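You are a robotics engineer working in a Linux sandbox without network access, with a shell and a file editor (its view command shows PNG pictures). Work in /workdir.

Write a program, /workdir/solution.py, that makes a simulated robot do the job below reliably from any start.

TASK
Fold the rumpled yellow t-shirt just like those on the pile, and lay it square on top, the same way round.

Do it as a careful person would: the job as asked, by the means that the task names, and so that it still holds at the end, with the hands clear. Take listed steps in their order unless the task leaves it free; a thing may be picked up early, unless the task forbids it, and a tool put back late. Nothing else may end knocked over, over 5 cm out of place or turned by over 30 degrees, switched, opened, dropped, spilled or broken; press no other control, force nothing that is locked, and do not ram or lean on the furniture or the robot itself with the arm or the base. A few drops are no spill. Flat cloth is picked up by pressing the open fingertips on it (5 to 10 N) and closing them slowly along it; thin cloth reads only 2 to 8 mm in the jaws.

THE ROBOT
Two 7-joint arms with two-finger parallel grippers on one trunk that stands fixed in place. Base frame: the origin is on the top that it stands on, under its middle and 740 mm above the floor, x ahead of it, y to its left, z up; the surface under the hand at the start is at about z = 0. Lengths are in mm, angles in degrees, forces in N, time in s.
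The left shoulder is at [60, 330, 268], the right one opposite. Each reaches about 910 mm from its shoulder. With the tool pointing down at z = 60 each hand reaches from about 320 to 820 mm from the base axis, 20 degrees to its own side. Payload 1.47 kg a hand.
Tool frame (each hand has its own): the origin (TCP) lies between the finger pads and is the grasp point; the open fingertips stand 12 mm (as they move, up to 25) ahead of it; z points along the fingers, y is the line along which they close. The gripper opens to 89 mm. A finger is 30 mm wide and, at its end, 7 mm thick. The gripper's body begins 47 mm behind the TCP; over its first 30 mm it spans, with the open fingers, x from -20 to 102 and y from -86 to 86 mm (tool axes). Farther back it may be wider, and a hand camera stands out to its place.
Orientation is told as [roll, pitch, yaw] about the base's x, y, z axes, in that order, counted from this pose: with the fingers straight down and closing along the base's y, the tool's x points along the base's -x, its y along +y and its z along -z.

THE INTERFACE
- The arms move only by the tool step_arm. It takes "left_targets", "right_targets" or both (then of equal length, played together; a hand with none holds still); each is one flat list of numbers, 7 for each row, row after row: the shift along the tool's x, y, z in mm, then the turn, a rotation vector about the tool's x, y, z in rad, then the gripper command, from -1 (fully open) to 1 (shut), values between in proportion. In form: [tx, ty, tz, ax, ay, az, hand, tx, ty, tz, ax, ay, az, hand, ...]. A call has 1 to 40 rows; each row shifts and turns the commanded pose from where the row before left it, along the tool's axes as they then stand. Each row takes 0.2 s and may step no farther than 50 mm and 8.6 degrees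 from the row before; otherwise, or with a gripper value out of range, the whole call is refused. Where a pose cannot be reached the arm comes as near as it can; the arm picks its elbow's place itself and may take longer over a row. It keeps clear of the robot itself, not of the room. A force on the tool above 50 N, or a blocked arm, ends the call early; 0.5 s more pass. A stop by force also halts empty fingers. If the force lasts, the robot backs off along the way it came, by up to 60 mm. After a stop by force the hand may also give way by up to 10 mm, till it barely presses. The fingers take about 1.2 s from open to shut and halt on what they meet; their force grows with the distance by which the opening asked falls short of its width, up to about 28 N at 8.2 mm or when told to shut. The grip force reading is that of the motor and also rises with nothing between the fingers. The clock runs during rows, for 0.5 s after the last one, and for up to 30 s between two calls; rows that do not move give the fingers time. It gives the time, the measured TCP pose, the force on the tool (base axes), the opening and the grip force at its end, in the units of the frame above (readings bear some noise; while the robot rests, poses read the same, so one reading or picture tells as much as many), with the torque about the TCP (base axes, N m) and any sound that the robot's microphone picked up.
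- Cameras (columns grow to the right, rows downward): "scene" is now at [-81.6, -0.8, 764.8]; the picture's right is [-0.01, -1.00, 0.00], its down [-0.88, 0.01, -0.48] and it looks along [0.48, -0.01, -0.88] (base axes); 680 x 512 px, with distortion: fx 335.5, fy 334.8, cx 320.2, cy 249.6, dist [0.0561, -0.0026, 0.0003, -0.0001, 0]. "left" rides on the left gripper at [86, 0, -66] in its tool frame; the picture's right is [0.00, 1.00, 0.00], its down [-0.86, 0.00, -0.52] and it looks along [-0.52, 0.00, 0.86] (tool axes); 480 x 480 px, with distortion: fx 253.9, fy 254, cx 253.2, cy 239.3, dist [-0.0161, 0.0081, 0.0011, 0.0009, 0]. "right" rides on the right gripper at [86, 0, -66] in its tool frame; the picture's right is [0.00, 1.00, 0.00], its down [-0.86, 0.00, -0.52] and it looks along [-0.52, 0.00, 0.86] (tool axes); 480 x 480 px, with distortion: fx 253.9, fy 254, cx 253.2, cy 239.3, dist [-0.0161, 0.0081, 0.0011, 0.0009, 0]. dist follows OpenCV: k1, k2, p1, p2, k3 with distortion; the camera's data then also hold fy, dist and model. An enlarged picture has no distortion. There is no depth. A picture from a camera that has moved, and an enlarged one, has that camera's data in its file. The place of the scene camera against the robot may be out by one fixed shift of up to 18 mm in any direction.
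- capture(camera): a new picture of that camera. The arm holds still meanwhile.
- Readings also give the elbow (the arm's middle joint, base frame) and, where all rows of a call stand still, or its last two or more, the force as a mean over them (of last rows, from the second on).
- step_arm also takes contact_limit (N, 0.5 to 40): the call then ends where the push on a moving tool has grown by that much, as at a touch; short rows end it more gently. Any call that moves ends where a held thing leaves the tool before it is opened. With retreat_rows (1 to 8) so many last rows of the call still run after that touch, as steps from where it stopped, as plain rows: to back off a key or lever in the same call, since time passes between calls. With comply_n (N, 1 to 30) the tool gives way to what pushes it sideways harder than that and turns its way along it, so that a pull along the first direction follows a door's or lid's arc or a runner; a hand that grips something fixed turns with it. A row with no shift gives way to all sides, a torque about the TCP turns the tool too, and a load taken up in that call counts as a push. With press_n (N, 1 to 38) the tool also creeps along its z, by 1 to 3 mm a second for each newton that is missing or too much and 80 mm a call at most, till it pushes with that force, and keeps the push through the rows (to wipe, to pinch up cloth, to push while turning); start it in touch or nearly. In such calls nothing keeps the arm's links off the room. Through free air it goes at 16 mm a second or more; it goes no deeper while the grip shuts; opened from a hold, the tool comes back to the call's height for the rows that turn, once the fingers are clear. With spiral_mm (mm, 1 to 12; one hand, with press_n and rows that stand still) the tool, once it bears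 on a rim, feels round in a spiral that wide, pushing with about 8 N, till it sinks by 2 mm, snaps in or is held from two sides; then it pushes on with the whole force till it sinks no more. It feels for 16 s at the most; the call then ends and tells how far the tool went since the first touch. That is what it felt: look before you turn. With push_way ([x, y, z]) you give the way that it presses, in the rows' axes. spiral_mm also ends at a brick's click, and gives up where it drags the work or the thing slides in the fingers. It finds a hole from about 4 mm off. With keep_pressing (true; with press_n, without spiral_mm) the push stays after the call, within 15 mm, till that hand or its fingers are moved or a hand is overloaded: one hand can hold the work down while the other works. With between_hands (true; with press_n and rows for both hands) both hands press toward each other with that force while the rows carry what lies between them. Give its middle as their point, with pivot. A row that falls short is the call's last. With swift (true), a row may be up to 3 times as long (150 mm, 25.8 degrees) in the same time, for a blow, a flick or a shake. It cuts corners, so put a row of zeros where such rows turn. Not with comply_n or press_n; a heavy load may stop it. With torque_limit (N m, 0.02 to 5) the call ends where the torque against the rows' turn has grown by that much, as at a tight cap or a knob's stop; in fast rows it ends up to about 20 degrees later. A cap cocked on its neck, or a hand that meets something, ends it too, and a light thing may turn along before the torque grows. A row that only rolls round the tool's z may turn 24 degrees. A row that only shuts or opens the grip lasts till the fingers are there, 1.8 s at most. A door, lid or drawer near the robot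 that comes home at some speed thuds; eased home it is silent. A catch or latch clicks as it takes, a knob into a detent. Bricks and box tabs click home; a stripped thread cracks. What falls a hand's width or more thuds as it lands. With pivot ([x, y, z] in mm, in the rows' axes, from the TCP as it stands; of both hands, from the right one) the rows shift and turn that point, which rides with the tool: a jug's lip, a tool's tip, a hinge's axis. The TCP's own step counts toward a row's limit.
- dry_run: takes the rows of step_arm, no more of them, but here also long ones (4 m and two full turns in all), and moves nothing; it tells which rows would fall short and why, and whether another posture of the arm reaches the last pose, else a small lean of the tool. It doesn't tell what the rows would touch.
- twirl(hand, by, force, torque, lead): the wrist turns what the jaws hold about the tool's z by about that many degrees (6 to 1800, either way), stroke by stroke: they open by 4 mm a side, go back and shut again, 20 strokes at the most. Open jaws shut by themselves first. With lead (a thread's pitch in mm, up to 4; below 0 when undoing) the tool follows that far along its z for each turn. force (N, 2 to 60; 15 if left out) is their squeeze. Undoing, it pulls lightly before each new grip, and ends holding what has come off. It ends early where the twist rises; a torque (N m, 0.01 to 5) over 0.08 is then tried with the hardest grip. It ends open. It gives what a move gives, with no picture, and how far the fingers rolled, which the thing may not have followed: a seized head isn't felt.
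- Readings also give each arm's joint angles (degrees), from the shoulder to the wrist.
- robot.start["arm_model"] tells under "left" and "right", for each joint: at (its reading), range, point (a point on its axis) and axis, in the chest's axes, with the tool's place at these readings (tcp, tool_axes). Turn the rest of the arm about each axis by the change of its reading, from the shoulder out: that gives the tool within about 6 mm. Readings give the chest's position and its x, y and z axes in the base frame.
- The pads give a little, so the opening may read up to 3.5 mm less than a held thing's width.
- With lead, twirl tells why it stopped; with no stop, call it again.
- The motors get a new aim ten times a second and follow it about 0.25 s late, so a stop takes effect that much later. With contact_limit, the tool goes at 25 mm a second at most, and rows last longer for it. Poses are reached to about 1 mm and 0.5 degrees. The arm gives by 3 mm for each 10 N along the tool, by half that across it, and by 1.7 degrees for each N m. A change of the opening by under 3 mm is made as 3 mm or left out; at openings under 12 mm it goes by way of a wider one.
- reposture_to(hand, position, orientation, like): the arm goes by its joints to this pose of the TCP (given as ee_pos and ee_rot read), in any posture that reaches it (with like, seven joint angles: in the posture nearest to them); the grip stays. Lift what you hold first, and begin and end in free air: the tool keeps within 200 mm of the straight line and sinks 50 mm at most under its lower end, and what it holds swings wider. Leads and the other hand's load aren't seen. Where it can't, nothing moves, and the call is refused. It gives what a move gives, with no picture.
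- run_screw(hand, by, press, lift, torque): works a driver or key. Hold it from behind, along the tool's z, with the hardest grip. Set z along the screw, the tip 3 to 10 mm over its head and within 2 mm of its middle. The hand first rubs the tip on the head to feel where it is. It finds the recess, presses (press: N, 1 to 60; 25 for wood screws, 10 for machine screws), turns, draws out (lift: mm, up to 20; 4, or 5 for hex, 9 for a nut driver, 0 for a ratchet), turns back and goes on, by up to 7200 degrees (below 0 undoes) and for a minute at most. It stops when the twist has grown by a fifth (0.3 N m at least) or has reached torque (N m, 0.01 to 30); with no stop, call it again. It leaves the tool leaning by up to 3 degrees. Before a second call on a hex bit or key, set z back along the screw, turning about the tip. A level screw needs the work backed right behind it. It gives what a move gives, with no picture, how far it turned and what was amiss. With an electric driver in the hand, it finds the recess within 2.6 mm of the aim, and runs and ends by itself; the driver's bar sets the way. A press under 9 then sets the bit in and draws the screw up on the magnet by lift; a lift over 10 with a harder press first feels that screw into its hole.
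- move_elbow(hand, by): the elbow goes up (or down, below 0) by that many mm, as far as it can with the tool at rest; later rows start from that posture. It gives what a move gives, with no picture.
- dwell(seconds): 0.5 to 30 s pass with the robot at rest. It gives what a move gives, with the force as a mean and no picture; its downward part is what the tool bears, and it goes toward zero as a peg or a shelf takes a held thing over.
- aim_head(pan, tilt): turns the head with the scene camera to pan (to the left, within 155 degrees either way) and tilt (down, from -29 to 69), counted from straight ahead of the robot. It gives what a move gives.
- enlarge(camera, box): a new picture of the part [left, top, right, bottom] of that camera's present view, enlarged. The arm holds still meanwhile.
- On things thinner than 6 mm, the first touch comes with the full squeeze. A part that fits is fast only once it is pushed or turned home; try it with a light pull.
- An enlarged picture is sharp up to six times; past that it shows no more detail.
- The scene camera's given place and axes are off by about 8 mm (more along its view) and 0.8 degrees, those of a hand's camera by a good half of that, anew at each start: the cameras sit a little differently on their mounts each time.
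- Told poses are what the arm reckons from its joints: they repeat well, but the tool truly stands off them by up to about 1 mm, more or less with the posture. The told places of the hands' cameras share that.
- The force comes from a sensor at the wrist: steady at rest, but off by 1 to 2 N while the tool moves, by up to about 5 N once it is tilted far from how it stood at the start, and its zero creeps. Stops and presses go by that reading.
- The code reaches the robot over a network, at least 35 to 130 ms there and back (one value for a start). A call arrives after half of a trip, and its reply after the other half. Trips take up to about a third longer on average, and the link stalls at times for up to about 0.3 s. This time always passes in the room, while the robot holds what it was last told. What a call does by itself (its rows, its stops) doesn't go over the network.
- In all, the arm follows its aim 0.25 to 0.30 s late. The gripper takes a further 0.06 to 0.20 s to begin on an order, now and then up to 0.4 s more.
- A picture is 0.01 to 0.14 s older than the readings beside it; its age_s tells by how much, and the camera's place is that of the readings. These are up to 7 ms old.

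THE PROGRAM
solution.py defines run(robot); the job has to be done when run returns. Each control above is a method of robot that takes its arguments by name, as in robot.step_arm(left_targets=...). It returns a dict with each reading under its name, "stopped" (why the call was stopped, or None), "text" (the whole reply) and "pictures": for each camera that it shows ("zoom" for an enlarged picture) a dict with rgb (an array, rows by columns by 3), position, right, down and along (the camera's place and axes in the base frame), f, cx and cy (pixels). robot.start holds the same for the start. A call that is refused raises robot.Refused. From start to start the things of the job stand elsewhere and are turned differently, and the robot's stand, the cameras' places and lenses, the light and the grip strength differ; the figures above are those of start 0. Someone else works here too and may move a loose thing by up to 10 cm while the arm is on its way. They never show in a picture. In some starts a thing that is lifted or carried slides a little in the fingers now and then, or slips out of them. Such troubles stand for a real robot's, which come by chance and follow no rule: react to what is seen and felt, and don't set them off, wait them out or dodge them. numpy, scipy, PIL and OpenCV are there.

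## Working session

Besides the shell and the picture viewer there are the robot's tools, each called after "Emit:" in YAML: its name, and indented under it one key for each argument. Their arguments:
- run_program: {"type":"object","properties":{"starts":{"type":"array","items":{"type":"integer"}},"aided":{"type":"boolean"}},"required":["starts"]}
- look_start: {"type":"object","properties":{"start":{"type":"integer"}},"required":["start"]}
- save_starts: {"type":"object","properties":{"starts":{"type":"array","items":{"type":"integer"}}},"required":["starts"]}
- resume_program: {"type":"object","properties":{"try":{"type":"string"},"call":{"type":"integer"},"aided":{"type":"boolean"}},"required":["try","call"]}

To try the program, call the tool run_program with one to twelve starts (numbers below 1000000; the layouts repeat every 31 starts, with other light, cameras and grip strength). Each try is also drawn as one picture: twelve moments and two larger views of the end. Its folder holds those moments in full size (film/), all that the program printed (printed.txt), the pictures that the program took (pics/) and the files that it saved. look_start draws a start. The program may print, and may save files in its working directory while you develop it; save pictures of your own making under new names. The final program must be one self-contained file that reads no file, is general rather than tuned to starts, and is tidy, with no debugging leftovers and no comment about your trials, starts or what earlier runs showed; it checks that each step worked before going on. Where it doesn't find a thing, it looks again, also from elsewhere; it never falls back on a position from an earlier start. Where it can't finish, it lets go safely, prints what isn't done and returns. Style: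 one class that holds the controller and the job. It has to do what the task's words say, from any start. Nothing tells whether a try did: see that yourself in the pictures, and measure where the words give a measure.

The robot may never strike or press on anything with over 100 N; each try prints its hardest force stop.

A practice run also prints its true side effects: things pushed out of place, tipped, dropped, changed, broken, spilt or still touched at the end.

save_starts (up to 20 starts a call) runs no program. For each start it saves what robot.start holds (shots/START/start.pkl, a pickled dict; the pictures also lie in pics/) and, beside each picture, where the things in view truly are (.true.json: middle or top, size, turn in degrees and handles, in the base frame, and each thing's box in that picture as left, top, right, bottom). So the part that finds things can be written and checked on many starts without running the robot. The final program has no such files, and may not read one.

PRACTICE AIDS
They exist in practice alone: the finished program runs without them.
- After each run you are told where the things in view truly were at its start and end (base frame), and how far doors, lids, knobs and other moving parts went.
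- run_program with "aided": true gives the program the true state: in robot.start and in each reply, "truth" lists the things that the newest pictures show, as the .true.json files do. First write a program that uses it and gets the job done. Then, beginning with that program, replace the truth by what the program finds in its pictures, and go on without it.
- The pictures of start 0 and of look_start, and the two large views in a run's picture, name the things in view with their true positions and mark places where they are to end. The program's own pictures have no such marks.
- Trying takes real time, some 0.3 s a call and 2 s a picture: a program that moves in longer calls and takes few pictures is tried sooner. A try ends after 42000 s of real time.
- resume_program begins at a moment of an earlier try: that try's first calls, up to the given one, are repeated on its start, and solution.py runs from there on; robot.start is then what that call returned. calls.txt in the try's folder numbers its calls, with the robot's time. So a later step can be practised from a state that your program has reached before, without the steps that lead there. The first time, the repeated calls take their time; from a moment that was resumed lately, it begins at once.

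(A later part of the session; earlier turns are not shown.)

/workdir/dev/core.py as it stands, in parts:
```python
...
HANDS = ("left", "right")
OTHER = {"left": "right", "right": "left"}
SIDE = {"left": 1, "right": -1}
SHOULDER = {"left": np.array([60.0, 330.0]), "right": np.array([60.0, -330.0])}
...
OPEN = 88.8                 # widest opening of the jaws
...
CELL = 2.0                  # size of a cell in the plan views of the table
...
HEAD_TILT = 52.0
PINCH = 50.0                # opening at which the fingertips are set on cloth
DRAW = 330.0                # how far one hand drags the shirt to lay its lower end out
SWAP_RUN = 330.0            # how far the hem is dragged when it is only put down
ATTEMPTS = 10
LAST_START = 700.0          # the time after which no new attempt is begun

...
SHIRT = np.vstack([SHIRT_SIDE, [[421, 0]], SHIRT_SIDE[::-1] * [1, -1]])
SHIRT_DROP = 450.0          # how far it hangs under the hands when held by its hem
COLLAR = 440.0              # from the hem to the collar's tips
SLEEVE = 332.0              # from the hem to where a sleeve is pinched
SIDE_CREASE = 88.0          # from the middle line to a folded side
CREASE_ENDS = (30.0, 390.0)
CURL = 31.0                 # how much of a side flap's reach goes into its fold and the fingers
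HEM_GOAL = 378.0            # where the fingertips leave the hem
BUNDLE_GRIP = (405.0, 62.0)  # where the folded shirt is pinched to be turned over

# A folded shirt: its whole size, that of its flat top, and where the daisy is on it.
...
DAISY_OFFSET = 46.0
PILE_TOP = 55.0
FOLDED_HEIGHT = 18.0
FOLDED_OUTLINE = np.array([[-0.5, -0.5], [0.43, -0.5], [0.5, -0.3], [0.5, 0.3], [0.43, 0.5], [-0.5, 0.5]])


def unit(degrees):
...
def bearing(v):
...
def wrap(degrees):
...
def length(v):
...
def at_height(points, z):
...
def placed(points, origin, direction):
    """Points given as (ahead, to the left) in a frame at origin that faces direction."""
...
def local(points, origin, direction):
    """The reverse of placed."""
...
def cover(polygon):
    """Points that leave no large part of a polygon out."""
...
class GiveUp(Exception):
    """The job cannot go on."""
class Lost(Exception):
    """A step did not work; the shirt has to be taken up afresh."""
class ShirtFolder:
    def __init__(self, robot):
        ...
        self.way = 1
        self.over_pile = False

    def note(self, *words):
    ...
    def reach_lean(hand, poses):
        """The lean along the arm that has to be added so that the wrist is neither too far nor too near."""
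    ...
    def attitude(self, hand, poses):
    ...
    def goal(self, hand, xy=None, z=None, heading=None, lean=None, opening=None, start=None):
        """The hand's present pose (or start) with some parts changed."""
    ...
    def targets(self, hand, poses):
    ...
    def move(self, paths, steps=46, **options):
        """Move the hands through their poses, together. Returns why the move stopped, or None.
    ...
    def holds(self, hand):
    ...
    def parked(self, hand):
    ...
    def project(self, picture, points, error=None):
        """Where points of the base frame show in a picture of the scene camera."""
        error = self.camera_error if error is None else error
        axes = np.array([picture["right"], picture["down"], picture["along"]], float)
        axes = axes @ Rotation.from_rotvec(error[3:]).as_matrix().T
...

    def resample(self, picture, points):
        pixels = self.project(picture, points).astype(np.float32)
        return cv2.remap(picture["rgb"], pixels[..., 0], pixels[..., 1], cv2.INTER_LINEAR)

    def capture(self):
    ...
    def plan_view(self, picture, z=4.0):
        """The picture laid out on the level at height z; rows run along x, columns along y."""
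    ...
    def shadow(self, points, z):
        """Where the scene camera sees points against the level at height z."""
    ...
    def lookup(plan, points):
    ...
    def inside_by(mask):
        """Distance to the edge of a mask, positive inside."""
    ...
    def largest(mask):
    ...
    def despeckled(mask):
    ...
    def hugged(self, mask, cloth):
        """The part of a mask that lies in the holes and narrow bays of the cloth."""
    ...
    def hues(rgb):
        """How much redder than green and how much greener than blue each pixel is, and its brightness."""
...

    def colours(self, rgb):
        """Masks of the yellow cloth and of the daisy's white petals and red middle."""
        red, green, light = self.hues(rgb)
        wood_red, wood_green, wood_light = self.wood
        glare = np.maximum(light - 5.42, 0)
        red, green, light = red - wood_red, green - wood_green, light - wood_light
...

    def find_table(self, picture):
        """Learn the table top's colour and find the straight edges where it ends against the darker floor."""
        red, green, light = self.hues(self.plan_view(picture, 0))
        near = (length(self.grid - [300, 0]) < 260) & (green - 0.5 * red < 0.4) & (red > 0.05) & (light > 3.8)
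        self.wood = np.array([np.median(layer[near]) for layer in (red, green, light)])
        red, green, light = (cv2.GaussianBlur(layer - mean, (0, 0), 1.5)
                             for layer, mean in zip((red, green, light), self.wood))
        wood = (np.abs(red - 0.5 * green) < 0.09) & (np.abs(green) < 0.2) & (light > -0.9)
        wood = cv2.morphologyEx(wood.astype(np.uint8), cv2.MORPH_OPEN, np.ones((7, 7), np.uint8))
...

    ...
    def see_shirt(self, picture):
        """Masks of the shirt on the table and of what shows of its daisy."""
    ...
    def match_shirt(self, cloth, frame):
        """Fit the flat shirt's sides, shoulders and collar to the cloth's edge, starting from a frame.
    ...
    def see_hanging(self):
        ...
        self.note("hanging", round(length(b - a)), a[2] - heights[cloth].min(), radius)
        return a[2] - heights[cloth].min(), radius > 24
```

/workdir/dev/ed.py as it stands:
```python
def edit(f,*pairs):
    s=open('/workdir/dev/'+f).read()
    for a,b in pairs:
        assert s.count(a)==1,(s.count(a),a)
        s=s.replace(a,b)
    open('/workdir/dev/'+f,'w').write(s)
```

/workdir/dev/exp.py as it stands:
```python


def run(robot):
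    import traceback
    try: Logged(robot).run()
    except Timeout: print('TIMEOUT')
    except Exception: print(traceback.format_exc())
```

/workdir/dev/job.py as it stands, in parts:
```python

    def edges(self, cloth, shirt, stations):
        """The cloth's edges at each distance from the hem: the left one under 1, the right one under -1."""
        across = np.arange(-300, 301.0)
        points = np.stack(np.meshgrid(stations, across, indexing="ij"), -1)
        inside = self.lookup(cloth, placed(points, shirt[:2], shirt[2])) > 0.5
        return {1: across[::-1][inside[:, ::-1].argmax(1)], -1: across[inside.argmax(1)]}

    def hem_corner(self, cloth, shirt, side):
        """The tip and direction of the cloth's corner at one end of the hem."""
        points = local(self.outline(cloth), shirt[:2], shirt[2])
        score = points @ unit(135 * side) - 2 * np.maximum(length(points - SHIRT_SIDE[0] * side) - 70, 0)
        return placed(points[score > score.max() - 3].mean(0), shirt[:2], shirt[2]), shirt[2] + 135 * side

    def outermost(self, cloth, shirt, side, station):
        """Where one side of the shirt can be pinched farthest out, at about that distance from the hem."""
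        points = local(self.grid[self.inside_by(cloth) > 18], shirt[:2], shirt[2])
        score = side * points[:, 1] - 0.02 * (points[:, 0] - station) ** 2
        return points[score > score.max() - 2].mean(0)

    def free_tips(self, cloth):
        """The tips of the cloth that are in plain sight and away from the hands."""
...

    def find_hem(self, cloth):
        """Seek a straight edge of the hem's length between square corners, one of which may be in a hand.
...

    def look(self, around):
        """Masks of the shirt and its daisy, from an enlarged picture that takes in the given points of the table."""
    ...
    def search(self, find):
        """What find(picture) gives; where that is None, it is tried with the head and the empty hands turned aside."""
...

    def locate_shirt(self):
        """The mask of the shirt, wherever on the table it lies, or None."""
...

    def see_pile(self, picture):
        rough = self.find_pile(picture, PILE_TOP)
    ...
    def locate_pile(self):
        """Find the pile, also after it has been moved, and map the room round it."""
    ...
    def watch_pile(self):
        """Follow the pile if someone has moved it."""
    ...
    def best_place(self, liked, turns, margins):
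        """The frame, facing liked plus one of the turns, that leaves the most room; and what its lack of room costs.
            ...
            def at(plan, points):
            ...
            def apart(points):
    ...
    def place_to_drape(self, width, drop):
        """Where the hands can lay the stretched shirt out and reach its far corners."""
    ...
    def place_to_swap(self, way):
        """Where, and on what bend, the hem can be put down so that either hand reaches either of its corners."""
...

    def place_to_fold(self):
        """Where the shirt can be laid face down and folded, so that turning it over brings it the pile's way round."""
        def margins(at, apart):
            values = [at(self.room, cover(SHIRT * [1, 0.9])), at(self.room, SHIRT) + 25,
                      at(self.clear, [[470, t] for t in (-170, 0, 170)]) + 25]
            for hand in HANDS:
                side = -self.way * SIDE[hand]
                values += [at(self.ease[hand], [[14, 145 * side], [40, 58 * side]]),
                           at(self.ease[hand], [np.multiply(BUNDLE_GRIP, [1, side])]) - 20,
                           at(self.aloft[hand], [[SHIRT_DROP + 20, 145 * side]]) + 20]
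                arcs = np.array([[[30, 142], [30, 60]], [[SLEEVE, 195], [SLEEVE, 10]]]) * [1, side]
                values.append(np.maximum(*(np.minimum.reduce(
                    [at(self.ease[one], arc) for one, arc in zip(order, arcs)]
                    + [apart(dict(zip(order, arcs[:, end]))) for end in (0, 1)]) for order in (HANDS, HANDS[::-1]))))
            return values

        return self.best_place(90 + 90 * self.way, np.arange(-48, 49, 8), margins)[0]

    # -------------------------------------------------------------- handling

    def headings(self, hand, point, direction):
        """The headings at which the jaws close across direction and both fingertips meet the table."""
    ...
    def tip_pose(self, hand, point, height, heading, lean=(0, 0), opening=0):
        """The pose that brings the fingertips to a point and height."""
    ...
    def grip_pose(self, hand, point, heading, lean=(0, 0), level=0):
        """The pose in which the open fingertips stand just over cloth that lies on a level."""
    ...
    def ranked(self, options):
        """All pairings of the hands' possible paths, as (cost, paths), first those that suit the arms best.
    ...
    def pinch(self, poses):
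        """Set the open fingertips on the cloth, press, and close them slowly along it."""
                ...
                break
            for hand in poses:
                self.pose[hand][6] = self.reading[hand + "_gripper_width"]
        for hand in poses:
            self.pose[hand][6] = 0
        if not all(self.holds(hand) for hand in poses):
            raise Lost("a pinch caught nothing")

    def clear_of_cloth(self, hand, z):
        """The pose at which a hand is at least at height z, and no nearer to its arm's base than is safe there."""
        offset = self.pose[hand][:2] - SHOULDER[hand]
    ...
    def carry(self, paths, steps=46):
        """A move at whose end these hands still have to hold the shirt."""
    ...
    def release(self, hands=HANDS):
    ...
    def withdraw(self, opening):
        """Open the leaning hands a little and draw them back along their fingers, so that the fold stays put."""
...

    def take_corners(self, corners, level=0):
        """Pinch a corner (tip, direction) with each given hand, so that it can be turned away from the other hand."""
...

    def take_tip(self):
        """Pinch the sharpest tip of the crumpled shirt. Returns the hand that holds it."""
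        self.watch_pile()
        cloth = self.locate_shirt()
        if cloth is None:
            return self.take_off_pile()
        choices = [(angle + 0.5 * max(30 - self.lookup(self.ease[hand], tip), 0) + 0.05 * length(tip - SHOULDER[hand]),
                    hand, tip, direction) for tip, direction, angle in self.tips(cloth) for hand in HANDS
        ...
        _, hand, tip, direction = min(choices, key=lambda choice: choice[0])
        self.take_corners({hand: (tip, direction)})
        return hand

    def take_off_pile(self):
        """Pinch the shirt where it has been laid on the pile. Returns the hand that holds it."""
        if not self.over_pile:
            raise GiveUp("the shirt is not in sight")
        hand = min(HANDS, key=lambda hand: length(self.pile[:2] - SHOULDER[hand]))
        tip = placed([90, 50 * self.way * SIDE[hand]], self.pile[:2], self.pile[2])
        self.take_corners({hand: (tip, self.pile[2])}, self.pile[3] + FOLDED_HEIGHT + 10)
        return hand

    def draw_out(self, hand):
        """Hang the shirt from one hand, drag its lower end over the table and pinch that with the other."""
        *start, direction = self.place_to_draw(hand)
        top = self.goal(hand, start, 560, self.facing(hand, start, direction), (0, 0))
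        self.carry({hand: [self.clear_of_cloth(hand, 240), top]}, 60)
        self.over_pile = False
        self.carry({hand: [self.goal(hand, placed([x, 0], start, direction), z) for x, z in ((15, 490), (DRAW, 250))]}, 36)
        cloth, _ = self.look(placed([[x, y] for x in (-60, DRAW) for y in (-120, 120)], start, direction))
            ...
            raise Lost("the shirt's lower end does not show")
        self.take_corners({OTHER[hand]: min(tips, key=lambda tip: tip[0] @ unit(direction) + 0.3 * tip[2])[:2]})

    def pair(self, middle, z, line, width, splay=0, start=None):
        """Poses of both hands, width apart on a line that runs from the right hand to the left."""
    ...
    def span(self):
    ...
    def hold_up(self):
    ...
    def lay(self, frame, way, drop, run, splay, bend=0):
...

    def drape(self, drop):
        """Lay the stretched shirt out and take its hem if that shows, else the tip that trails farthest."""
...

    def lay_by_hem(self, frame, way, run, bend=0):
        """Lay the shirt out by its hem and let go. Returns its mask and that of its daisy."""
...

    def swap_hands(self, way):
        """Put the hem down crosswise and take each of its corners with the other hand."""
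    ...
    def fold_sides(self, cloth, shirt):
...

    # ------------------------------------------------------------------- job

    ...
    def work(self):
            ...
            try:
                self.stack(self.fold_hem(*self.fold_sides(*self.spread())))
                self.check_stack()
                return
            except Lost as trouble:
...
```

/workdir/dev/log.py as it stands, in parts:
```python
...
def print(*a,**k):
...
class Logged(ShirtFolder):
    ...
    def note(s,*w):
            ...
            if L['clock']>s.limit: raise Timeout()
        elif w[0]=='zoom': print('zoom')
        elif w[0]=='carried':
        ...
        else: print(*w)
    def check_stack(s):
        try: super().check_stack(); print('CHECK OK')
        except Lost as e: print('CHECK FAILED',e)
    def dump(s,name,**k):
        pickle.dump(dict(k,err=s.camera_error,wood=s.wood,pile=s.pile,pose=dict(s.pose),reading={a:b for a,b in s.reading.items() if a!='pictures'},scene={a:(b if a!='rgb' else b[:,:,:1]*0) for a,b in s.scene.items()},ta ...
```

```bash
cd /workdir/dev; cat > mk5.py <<'E'
from ed import edit
import re
edit('core.py',
('''COLLAR = 440.0              # from the hem to the collar's tips
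SLEEVE = 332.0              # from the hem to where a sleeve is pinched
SIDE_CREASE = 88.0          # from the middle line to a folded side
CREASE_ENDS = (30.0, 390.0)
CURL = 31.0                 # how much of a side flap's reach goes into its fold and the fingers
HEM_GOAL = 378.0            # where the fingertips leave the hem
BUNDLE_GRIP = (405.0, 62.0)  # where the folded shirt is pinched to be turned over
''','''SLEEVE = 320.0              # from the hem to where a sleeve is pinched
DAISY = 278.0               # from the hem to the daisy's middle
DAISY_AREA = 6200.0
SIDE_CREASE = 86.0          # from the middle line to a folded side
CREASE_ENDS = (14.0, 392.0)
CROSS_CREASE = 203.0        # from the hem to the last crease
CROSS_GRIP = 33.0           # how far inside the folded sides that crease is pinched
'''),
('''PINCH = 50.0                # opening at which the fingertips are set on cloth
''','''HAND_CAMERA = np.array([86.0, 0.0, -66.0])
PINCH = 50.0                # opening at which the fingertips are set on cloth
FIRM_GRIP = 2.2             # the least opening at which the jaws hold both layers of the shirt
'''),
('''        """Where points of the base frame show in a picture of the scene camera."""
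        error = self.camera_error if error is None else error
''','''        """Where points of the base frame show in a picture; its camera's error is the scene camera's unless given."""
        error = self.camera_error if error is None else error
'''),
('''    def resample(self, picture, points):
        pixels = self.project(picture, points).astype(np.float32)''','''    def resample(self, picture, points, error=None):
        pixels = self.project(picture, points, error).astype(np.float32)'''),
('''    def colours(self, rgb):
        """Masks of the yellow cloth and of the daisy's white petals and red middle."""
        red, green, light = self.hues(rgb)
        wood_red, wood_green, wood_light = self.wood
''','''    def wood_colour(self, rgb, where):
        """The hues of the table top in a part of a plan view."""
        red, green, light = self.hues(rgb)
        bare = where & (green - 0.5 * red < 0.4) & (red > 0.05) & (light > 3.8)
        return np.array([np.median(layer[bare if bare.any() else where]) for layer in (red, green, light)])

    def colours(self, rgb, wood=None):
        """Masks of the yellow cloth and of the daisy's white petals and red middle."""
        red, green, light = self.hues(rgb)
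        wood_red, wood_green, wood_light = self.wood if wood is None else wood
'''),
('''        red, green, light = self.hues(self.plan_view(picture, 0))
        near = (length(self.grid - [300, 0]) < 260) & (green - 0.5 * red < 0.4) & (red > 0.05) & (light > 3.8)
        self.wood = np.array([np.median(layer[near]) for layer in (red, green, light)])
        red, green, light = (cv2.GaussianBlur(layer - mean, (0, 0), 1.5)
                             for layer, mean in zip((red, green, light), self.wood))
''','''        plan = self.plan_view(picture, 0)
        self.wood = self.wood_colour(plan, length(self.grid - [300, 0]) < 260)
        red, green, light = (cv2.GaussianBlur(layer - mean, (0, 0), 1.5)
                             for layer, mean in zip(self.hues(plan), self.wood))
'''),
('''radius > 24''','''radius > 29'''),
)
s=open('job.py').read()
def between(a,b,new):
    global s
    i=s.index(a); j=s.index(b,i); s=s[:i]+new+s[j:]
between('    def edges(','    def hem_corner','''    def edges(self, cloth, shirt, stations):
        """The cloth's edges at each distance along a frame: the left one under 1, the right one under -1."""
        across = np.arange(-500, 501.0)
        points = np.stack(np.meshgrid(stations, across, indexing="ij"), -1)
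        inside = self.lookup(cloth, placed(points, shirt[:2], shirt[2])) > 0.5
        return {1: across[::-1][inside[:, ::-1].argmax(1)] * inside.any(1), -1: across[inside.argmax(1)] * inside.any(1)}

    def ends(self, cloth, shirt, offsets):
        """The cloth's ends at each distance to the left of a frame: the far one under 1, the near one under -1."""
        return self.edges(cloth, shirt - [0, 0, 90], -np.asarray(offsets))

    def daisy_place(self, daisy, shirt, height):
        """Where on the shirt its daisy shows, if it lies at that height; None unless most of it does."""
        if daisy.sum() * CELL ** 2 < 0.75 * DAISY_AREA:
            return None
        return local(self.shadow(at_height(self.grid[daisy].mean(0), 4.0), height), shirt[:2], shirt[2])

''')
between('    def outermost(','    def free_tips','''    def sleeve(self, cloth, shirt, side):
        """The tip and direction of the outermost cloth that can be pinched on one side, at the sleeves' level."""
        places = self.grid[self.inside_by(cloth) > 20]
        points = local(places, shirt[:2], shirt[2])
        score = (side * points[:, 1] - 0.02 * (points[:, 0] - SLEEVE) ** 2
                 - 4 * np.maximum(55 - self.lookup(self.from_pile, places), 0))
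        direction = shirt[2] + 90 * side
        return places[score.argmax()] + 20 * unit(direction), direction

''')
between('    def find_hem(','    def look(','''    def find_hem(self, cloth, holder=None):
        """Seek a straight edge of the hem's length between free square corners, else between one and the holder.

        Returns the corner (tip, direction) that each hand has to take for both to hold the hem, or None.
        """
        depth, hidden = self.inside_by(cloth), self.hidden()
        square = [tip[:2] for tip in self.free_tips(cloth) if tip[2] < 120]
        free = [(a[0], b[0], 308, dict(zip(HANDS, sorted((a, b), key=lambda tip: -tip[0][1]))))
                for a, b in itertools.combinations(square, 2)]
        held = [(tip[0], self.pose[holder][:2], 284, {OTHER[holder]: tip}) for tip in square if holder]

        def flaw(edge):
            a, b, expected, corners = edge
            between = np.linspace(a, b, 21)[2:-2]
            astray = np.abs(self.lookup(depth, between)) * (self.lookup(hidden, between) < 0.5)
            skew = max(abs(abs(wrap(direction - bearing(a + b - 2 * tip))) - 133) for tip, direction in corners.values())
            flaws = np.array([abs(length(b - a) - expected) / 32, astray.max() / 16, skew / 19])
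            self.note("hem?", a, b.round(), flaws.round(2))
            return 0.8 * flaws.max() + 0.2 * flaws.mean()

        for edges in (free, held):
            least, best = min(((flaw(edge), edge[3]) for edge in edges), key=lambda pair: pair[0], default=(1, None))
            if least < 1:
                return best
        return None

''')
between('    def place_to_fold(','    # -------------------------------------------------------------- handling','''    def place_to_fold(self):
        """Where the shirt can be laid flat and folded, its collar the same way as the pile's."""
        def margins(at, apart):
            values = [at(self.room, cover(SHIRT * [1, 0.9])), at(self.room, SHIRT) + 15,
                      at(self.clear, [[470, t] for t in (-170, 0, 170)]) + 25,
                      at(self.clear, [[s, t] for s in CREASE_ENDS for t in (-195, 195)]) + 10]
            for hand in HANDS:
                side = self.way * SIDE[hand]
                values += [at(self.ease[hand], [[14, 145 * side], [CROSS_CREASE, 57 * side]]),
                           at(self.aloft[hand], [[SHIRT_DROP + 20, 145 * side]]) + 20]
                ends = [{one: [s, SIDE_CREASE * side] for one, s in zip(order, CREASE_ENDS)}
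                        for order in (HANDS, HANDS[::-1])]
                values.append(np.maximum(*(np.minimum.reduce([
                    apart(points), *(at(self.ease[one], [[s, t], [s, -0.7 * t]]) for one, (s, t) in points.items())])
                    for points in ends)))
            return values

        return self.best_place(90 - 90 * self.way, np.arange(-64, 65, 8), margins)[0]

''')
s=s.replace('''        for hand in poses:
            self.pose[hand][6] = 0
        if not all(self.holds(hand) for hand in poses):
            raise Lost("a pinch caught nothing")
''','''        for hand in poses:
            self.pose[hand][6] = 0

    def grasp(self, paths):
        """Pinch the cloth where the hands' paths begin."""
        self.pinch({hand: path[0] for hand, path in paths.items()})
        if not all(self.holds(hand) for hand in paths):
            raise Lost("a pinch caught nothing")
''')
between('    def take_corners(','    def take_tip','''    def take_corners(self, corners, inset=20, level=0):
        """Pinch a corner (tip, direction) with each given hand, so that it can be turned away from the other hand."""
        points = {hand: corners[hand][0] if hand in corners else self.pose[hand][:2] for hand in HANDS}
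        options = {}
        for hand, (tip, direction) in corners.items():
            away = bearing(tip - points[OTHER[hand]]) if len(corners) == 2 or self.holds(OTHER[hand]) else direction
            turn = wrap(away - direction) + wrap(90 * SIDE[hand] - away)
            point = tip - inset * unit(direction)
            options[hand] = [(lean, [self.grip_pose(hand, point, heading, -lean * unit(direction), level),
                                     self.goal(hand, [450, 150 * SIDE[hand]], 500, heading + turn, (0, 0))])
                             for heading in self.headings(hand, point, direction) for lean in (0, 20)]
        cost, paths = self.ranked(options)[0]
        self.note("take", {hand: np.round(path[0]).tolist() for hand, path in paths.items()}, round(cost))
        for hand, path in paths.items():
            self.outward[hand] = corners[hand][1] - path[0][3]
        self.pinch({hand: path[0] for hand, path in paths.items()})
        weak = [hand for hand in corners if self.reading[hand + "_gripper_width"] < FIRM_GRIP]
        if weak:
            self.release(weak)
            self.grasp({hand: [self.goal(hand, paths[hand][0][:2] - 14 * unit(corners[hand][1]), start=paths[hand][0])]
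                        for hand in weak})

    def take_hem(self, cloth, shirt):
        """Pinch the hem's corners of the laid shirt, each with the hand that has to hold it for the last lay."""
        self.take_corners({hand: self.hem_corner(cloth, shirt, self.way * SIDE[hand]) for hand in HANDS})

''')
s=s.replace('''        self.watch_pile()
        cloth = self.locate_shirt()
        if cloth is None:
            return self.take_off_pile()
''','''        self.watch_pile()
        cloth = self.see_heap(self.scene) if self.over_pile else self.search(self.see_heap)
        if cloth is None:
            return self.take_off_pile()
''').replace('''        self.take_corners({hand: (tip, direction)})
        return hand''','''        self.take_corners({hand: (tip, direction)}, 23)
        return hand''')
between('    def locate_shirt(','    def see_pile','''    def see_heap(self, picture):
        """The mask of the shirt, wherever on the table it lies, or None."""
        cloth, _ = self.see_shirt(picture)
        return self.look(self.grid[cloth])[0] if cloth.sum() * CELL ** 2 > 14000 else None

''')
between('    def take_off_pile(','    def draw_out','''    def take_off_pile(self):
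        """Pinch the shirt where it has been laid on the pile. Returns the hand that holds it."""
        if not self.over_pile:
            raise GiveUp("the shirt is not in sight")
        tip = placed([92, 0], self.pile[:2], self.pile[2])
        hand = min(HANDS, key=lambda hand: abs(length(tip - SHOULDER[hand]) - 420))
        direction = bearing(tip - SHOULDER[hand])
        self.over_pile = False
        self.take_corners({hand: (tip, direction)}, 0, self.pile[3] + FOLDED_HEIGHT + 10)
        return hand

''')
s=s.replace('''        self.carry({hand: [self.clear_of_cloth(hand, 240), top]}, 60)
        self.over_pile = False
''','''        self.carry({hand: [self.clear_of_cloth(hand, 240), top]}, 60)
        self.over_pile = False
''').replace('''        self.over_pile = False
        self.take_corners({hand: (tip, direction)}, 0,''','''        self.take_corners({hand: (tip, direction)}, 0,''').replace('''+ 0.3 * tip[2])[:2]})''','''+ 0.3 * tip[2])[:2]}, 23)''')
between('    def drape(','    def lay_by_hem','''    def drape(self, drop, holder):
        """Lay the stretched shirt out and take its hem if that shows, else the tip that trails farthest.

        The holder is a hand that may keep its corner for the hem. Returns the hands that took a new one.
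        """
        drop = np.clip(drop, 240, 450)
        frame = self.place_to_drape(self.span(), drop - 30)
        self.lay(frame, 1, drop, drop + 40, 20)
        cloth, _ = self.look(placed([[x, y] for x in (0, 340) for y in (-240, 240)], frame[:2], frame[2]))
        corners, inset = self.find_hem(cloth, holder), 20
        if corners is None:
            tips = self.free_tips(cloth)
            if not tips:
                raise Lost("no corner of the shirt lies free")
            tip = max(tips, key=lambda tip: local(tip[0], frame[:2], frame[2])[0] - 0.7 * tip[2])
            corners, inset = {min(HANDS, key=lambda hand: length(tip[0] - self.pose[hand][:2])): tip[:2]}, 23
        self.release(list(corners))
        self.take_corners(corners, inset)
        return list(corners)

''')
between('    def swap_hands(','    # ------------------------------------------------------------------- job',open('part5.py').read())
s=s.replace('''                self.stack(self.fold_hem(*self.fold_sides(*self.spread())))
                self.check_stack()
''','''                self.stack(*self.tuck_sides(*self.spread()))
''')
open('job.py','w').write(s)
E
cat > part5.py <<'E'
    def swap_hands(self, way):
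        """Put the hem down crosswise and take each of its corners with the other hand."""
        frame, bend = self.place_to_swap(way)
        self.take_hem(self.lay_by_hem(frame, way, SWAP_RUN, bend)[0], frame)

    def lay_flat(self, lays):
        """Lay the shirt out to be folded, after so many such lays in a row. Returns its mask and frame.

        If it does not lie flat, it is taken up again, by its hem if little is amiss, else by its sleeves.
        """
        frame = self.place_to_fold()
        cloth, daisy = self.lay_by_hem(frame, self.way, SHIRT_DROP + 15)
        shirt, matched = self.match_shirt(cloth, frame)
        sides = self.edges(cloth, shirt, np.arange(80.0, 231, 15))
        width = (sides[1] - sides[-1]).min()
        place = self.daisy_place(daisy, shirt, 4.0)
        self.note("flat", shirt.round(), round(matched, 2), width, daisy.sum() * CELL ** 2, place)
        if place is not None and length(place - [DAISY, 0]) < 40:
            if matched > 0.78 - 0.05 * lays and width > 296 - 10 * lays and length(place - [DAISY, 0]) < 16:
                return cloth, shirt
            if lays < 2 and width > 220:
                self.take_hem(cloth, shirt)
                return None
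        self.take_corners({hand: self.sleeve(cloth, frame, self.way * SIDE[hand]) for hand in HANDS})
        return None

    def spread(self):
        """Change grips until the hands hold the hem, and lay the shirt flat, face up. Returns its mask and frame."""
        self.draw_out(self.take_tip())
        renewed, swapped, lays = [], False, 0
        for _ in range(GRIPS):
            drop, way = self.hold_up()
            if not (245 < self.span() < 356 and drop > 380):
                renewed, swapped, lays = self.drape(drop, renewed[0] if len(renewed) == 1 else None), False, 0
            elif way != self.way and not swapped and not lays:
                self.swap_hands(way)
                renewed, swapped = [], True
            elif flat := self.lay_flat(lays):
                return flat
            else:
                renewed, lays = [], lays + 1
        raise Lost("the shirt does not come to lie flat")

    # --------------------------------------------------------------- folding

    def tuck_side(self, cloth, shirt, side, crease, overshoot):
        """Lift one side by the ends of its crease, swing it under and lay the crease back. Returns the new masks."""
        hem = self.ends(cloth, shirt, crease[0] + [-25, 25])[-1].max()
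        shoulder = self.ends(cloth, shirt, crease[1] + [-22, 22])[1].min()
        stations = np.clip([hem + 14, shoulder - 8], [10, 360], [80, CREASE_ENDS[1]])
        ends = placed(np.c_[stations, np.interp(stations, CREASE_ENDS, crease)], shirt[:2], shirt[2])
        inward = -unit(shirt[2] + 90 * side)
        arc = ((30, 30, 0), (157, 157, 0), (70 - overshoot, 58, 0.5), (14 - overshoot, 14, 1))
        choices = []
        for order in (HANDS, HANDS[::-1]):
            options = {}
            for hand, point, stretch in zip(order, ends, (-4, 4)):
                taut = point + stretch * unit(shirt[2])
                options[hand] = [(45 - lean, [self.grip_pose(hand, point, heading)] + [
                    self.tip_pose(hand, taut + x * inward, z, heading, share * lean * inward) for x, z, share in arc])
                    for heading in self.headings(hand, point, shirt[2]) for lean in (45, 33, 20)]
            choices += self.ranked(options)[:3]
        paths = self.in_reach(sorted(choices, key=lambda choice: choice[0]))
        self.note("tuck", side, stations, crease.round())
        self.grasp(paths)
        self.carry({hand: path[1:] for hand, path in paths.items()}, [30, 30, 22, 22])
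        self.withdraw(24)
        return self.look(placed(SHIRT, shirt[:2], shirt[2]))

    def folded_edge(self, cloth, shirt, side):
        """Where a folded side runs at the two ends of its crease."""
        stations = np.arange(70.0, 371, 20)
        edge = self.edges(cloth, shirt, stations)[side]
        line = np.polyfit(stations, edge, 1)
        self.note("edge", side, edge.astype(int).tolist(), np.polyval(line, CREASE_ENDS).round())
        if np.abs(edge - np.polyval(line, stations)).max() > 14 or np.abs(side * edge - 92).max() > 40:
            raise Lost("a side did not go under")
        return np.polyval(line, CREASE_ENDS)

    def tuck_sides(self, cloth, shirt):
        """Fold both sides under. Returns the frame of the strip that is left, at its cross crease, and its width."""
        cloth, daisy = self.tuck_side(cloth, shirt, 1, np.full(2, SIDE_CREASE), 14)
        left, place = self.folded_edge(cloth, shirt, 1), self.daisy_place(daisy, shirt, 10.0)
        half = SIDE_CREASE if place is None else np.interp(place[0], CREASE_ENDS, left) - place[1]
        cloth, daisy = self.tuck_side(cloth, shirt, -1, left - np.clip(half, 76, 98) - SIDE_CREASE, 4)
        left, right = (self.folded_edge(cloth, shirt, side) for side in (1, -1))
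        hem, collar = placed(np.c_[CREASE_ENDS, (left + right) / 2], shirt[:2], shirt[2])
        strip = np.r_[hem, shirt[2] + wrap(bearing(collar - hem) - shirt[2])]
        place = self.daisy_place(daisy, strip, 11.0)
        self.note("strip", strip.round(1), (left - right).round(), round(half), place, daisy.sum() * CELL ** 2,
                  np.percentile(local(self.grid[cloth], hem, strip[2])[:, 0], [0.1, 99.95]).round())
        if place is None or abs(place[1]) > 18 or np.abs(left - right - 180).max() > 24:
            raise Lost("the folded sides did not leave an even strip")
        return np.r_[placed([place[0] - DAISY + CROSS_CREASE, 0], hem, strip[2]), strip[2]], (left - right).mean()

    def stack_paths(self, hand, strip, width):
        """The options for a hand to lift the strip by its cross crease and draw it, doubled, onto the pile.

        The hand should not roll about the strip's length on the way, or the side beyond it bulges.
        """
        side = self.way * SIDE[hand]
        across = side * (width / 2 - CROSS_GRIP)
        point = placed([0, across], strip[:2], strip[2])
        top = self.pile[3]
        pile = np.r_[self.pile[:2], strip[2] + wrap(self.pile[2] - strip[2])]
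        above = np.r_[placed([LANDING[0][0], 0], pile[:2], pile[2]), pile[2]]
        stages = [(strip, 0, 50, 0), (strip, 0, top + 245, 0)]
        stages += [(strip + share * (above - strip), 0, top + 250, 0) for share in (0.33, 0.67, 1)]
        stages += [(pile, x, top + z, share) for x, z, share in LANDING]
        directions = np.array([strip[2]] + [stage[0][2] for stage in stages])
        options = []
        for heading, spread, last in itertools.product(self.headings(hand, point, strip[2] + 90), (-8, 2, 12, 20, 28, 36),
                                                       (35, 20, 5, -10, -25)):
            path = [self.grip_pose(hand, point, heading, placed([0, -side * spread], 0, strip[2]))]
            for frame, x, z, share in stages:
                path.append(self.tip_pose(hand, placed([x, across + 2 * side], frame[:2], frame[2]), z,
                                          heading + frame[2] - strip[2], placed([share * last, -side * spread], 0, frame[2])))
            path = np.array(path)
            tilt, roll = local(path[:, 4:6] + self.reach_lean(hand, path), 0, directions).T
            options.append((2 * np.abs(roll[-len(LANDING):] - roll[0]).max() + 4 * abs(tilt[0]) + abs(spread - 12)
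                            + 0.6 * (35 - tilt[-1]) + 0.3 * abs(last - tilt[-1]), path))
        return options

    def in_reach(self, choices):
        """The first of the ranked paths that a dry run finds free, else the very first."""
        for cost, paths in choices[:16]:
            rows = {hand: np.array([self.goal(hand, z=path[0][2] + 75, start=path[0]), *path])
                    for hand, path in paths.items()}
            text = self.robot.dry_run(**{hand + "_targets": self.targets(hand, rows[hand]) for hand in rows})["text"]
            self.note("dry", round(cost), text[:200], {hand: path[-1].round().tolist() for hand, path in paths.items()})
            if "short by" not in text:
                return paths
        return choices[0][1]

    def stack(self, strip, width):
        """Fold the strip in half by lifting it at its middle, lay it on the pile and see that it lies well."""
        self.locate_pile()
        bare = self.survey(self.pile[3])
        paths = self.in_reach(self.ranked({hand: self.stack_paths(hand, strip, width) for hand in HANDS}))
        self.grasp(paths)
        self.over_pile = True
        self.carry({hand: path[1:7] for hand, path in paths.items()}, [30, 40, 36, 36, 30, 20])
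        self.note("carried")
        self.carry({hand: path[7:] for hand, path in paths.items()}, 22)
        self.withdraw(30)
        self.compare(bare, self.survey(self.pile[3] + FOLDED_HEIGHT))

    # -------------------------------------------------------------- checking

    def overlook(self):
        """A picture from a hand's camera held straight over the pile."""
        choices = []
        for hand in HANDS:
            options = []
            for heading in bearing(self.pile[:2] - SHOULDER[hand]) + np.array([0, -50, 50, -95, 95]):
                pose = np.r_[self.pile[:2], 340, heading, 15 * unit(heading), OPEN]
                for _ in range(3):
                    pose[:3] = np.r_[self.pile[:2], 430] - self.attitude(hand, pose[None])[0].apply(HAND_CAMERA)
                options.append((4 * length(self.reach_lean(hand, pose)), [pose]))
            choices += self.ranked({hand: options})[:1]
        (hand, path), = min(choices, key=lambda choice: choice[0])[1].items()
        self.move({hand: path}, 110)
        picture = self.robot.capture(camera=hand)["pictures"][hand]
        self.note("pile picture", picture)
        self.move({hand: self.parked(hand)}, 110)
        return picture

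    def survey(self, height):
        """How far the cloth at that height reaches along each of the pile's four sides, and where its daisy lies."""
        plan = self.resample(self.overlook(), at_height(self.grid, height), np.zeros(6))
        near = (self.from_pile < 90) & (plan.max(-1) > 0)
        yellow, white, heart = self.colours(plan, self.wood_colour(plan, near & (self.from_pile > 30) & (self.table > 60)))
        cloth = self.despeckled(yellow & near)
        daisy = self.largest(self.hugged((white | heart) & near, cloth))
        cloth = self.largest(cv2.dilate(daisy.astype(np.uint8), np.ones((5, 5), np.uint8)).astype(bool) | cloth)
        sides = self.edges(cloth, self.pile[:3], np.arange(-130.0, 131, 2))
        ends = self.ends(cloth, self.pile[:3], np.arange(-110.0, 111, 2))
        reach = np.array([np.percentile(profile, [60, 99]) for profile in (ends[1], -ends[-1], sides[1], -sides[-1])])
        points = local(self.grid[daisy], self.pile[:2], self.pile[2])
        self.note("survey", reach.round().tolist(), len(points) * CELL ** 2, points.sum(0) / max(len(points), 1))
        return reach, points

    def compare(self, bare, laid):
        """See from the surveys before and after that the shirt lies square on the pile, as neat as those under it."""
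        overhang, jut = (laid[0] - bare[0])[:, 1], (laid[0] @ [-1, 1])[1:]
        if len(laid[1]) * CELL ** 2 < 0.8 * DAISY_AREA:
            raise Lost("the shirt's front does not lie smooth on top")
        shift = laid[1].mean(0) - (bare[1].mean(0) if len(bare[1]) else [-DAISY_OFFSET, 0])
        self.note("laid", overhang.round(), jut.round(), shift.round())
        if overhang.max() > 22 or overhang.reshape(2, 2).sum(1).max() > 24 or (np.abs(shift) > [26, 20]).any():
            raise Lost("the shirt does not lie square on the pile")
        if jut.max() > 15:
            raise Lost("cloth sticks out of the pile")

E
cp core_v4.py core.py; cp job_v4.py job.py; PYTHONPATH=. python mk5.py && python - <<'E'
import sys; sys.path.insert(0,'.')
from ed import edit
edit('core.py',('''ATTEMPTS = 10
''','''GRIPS = 11                  # how often the shirt is held up before it is taken afresh
ATTEMPTS = 10
'''),('''FOLDED_HEIGHT = 18.0
''','''FOLDED_HEIGHT = 18.0
# The fingertips' way as they draw the doubled shirt over the pile: ahead of its middle, over its top, share of the lean.
LANDING = ((135, 180, 0), (60, 140, 0.1), (-35, 62, 0.55), (-92, 20, 1))
'''))
edit('log.py',('''    def check_stack(s):
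        try: super().check_stack(); print('CHECK OK')
        except Lost as e: print('CHECK FAILED',e)
''','''    def compare(s,a,b):
        try: super().compare(a,b); print('CHECK OK')
        except Lost as e: print('CHECK FAILED',e); raise
'''),("        elif w[0]=='zoom'","        elif w[0]=='hem?' and w[3].max()>1.6: pass\n        elif w[0]=='zoom'"))
E
cat core.py job.py log.py exp.py > ../solution.py; python -m pyflakes ../solution.py 2>/dev/null | head; awk 'length>125' core.py job.py
```

```text
        for left, right in itertools.product(*([rated(hand, *option) for option in options.get(hand, [(0, [self.pose[hand]])])]
                                          heading + frame[2] - strip[2], placed([share * last, -side * spread], 0, frame[2])))
```

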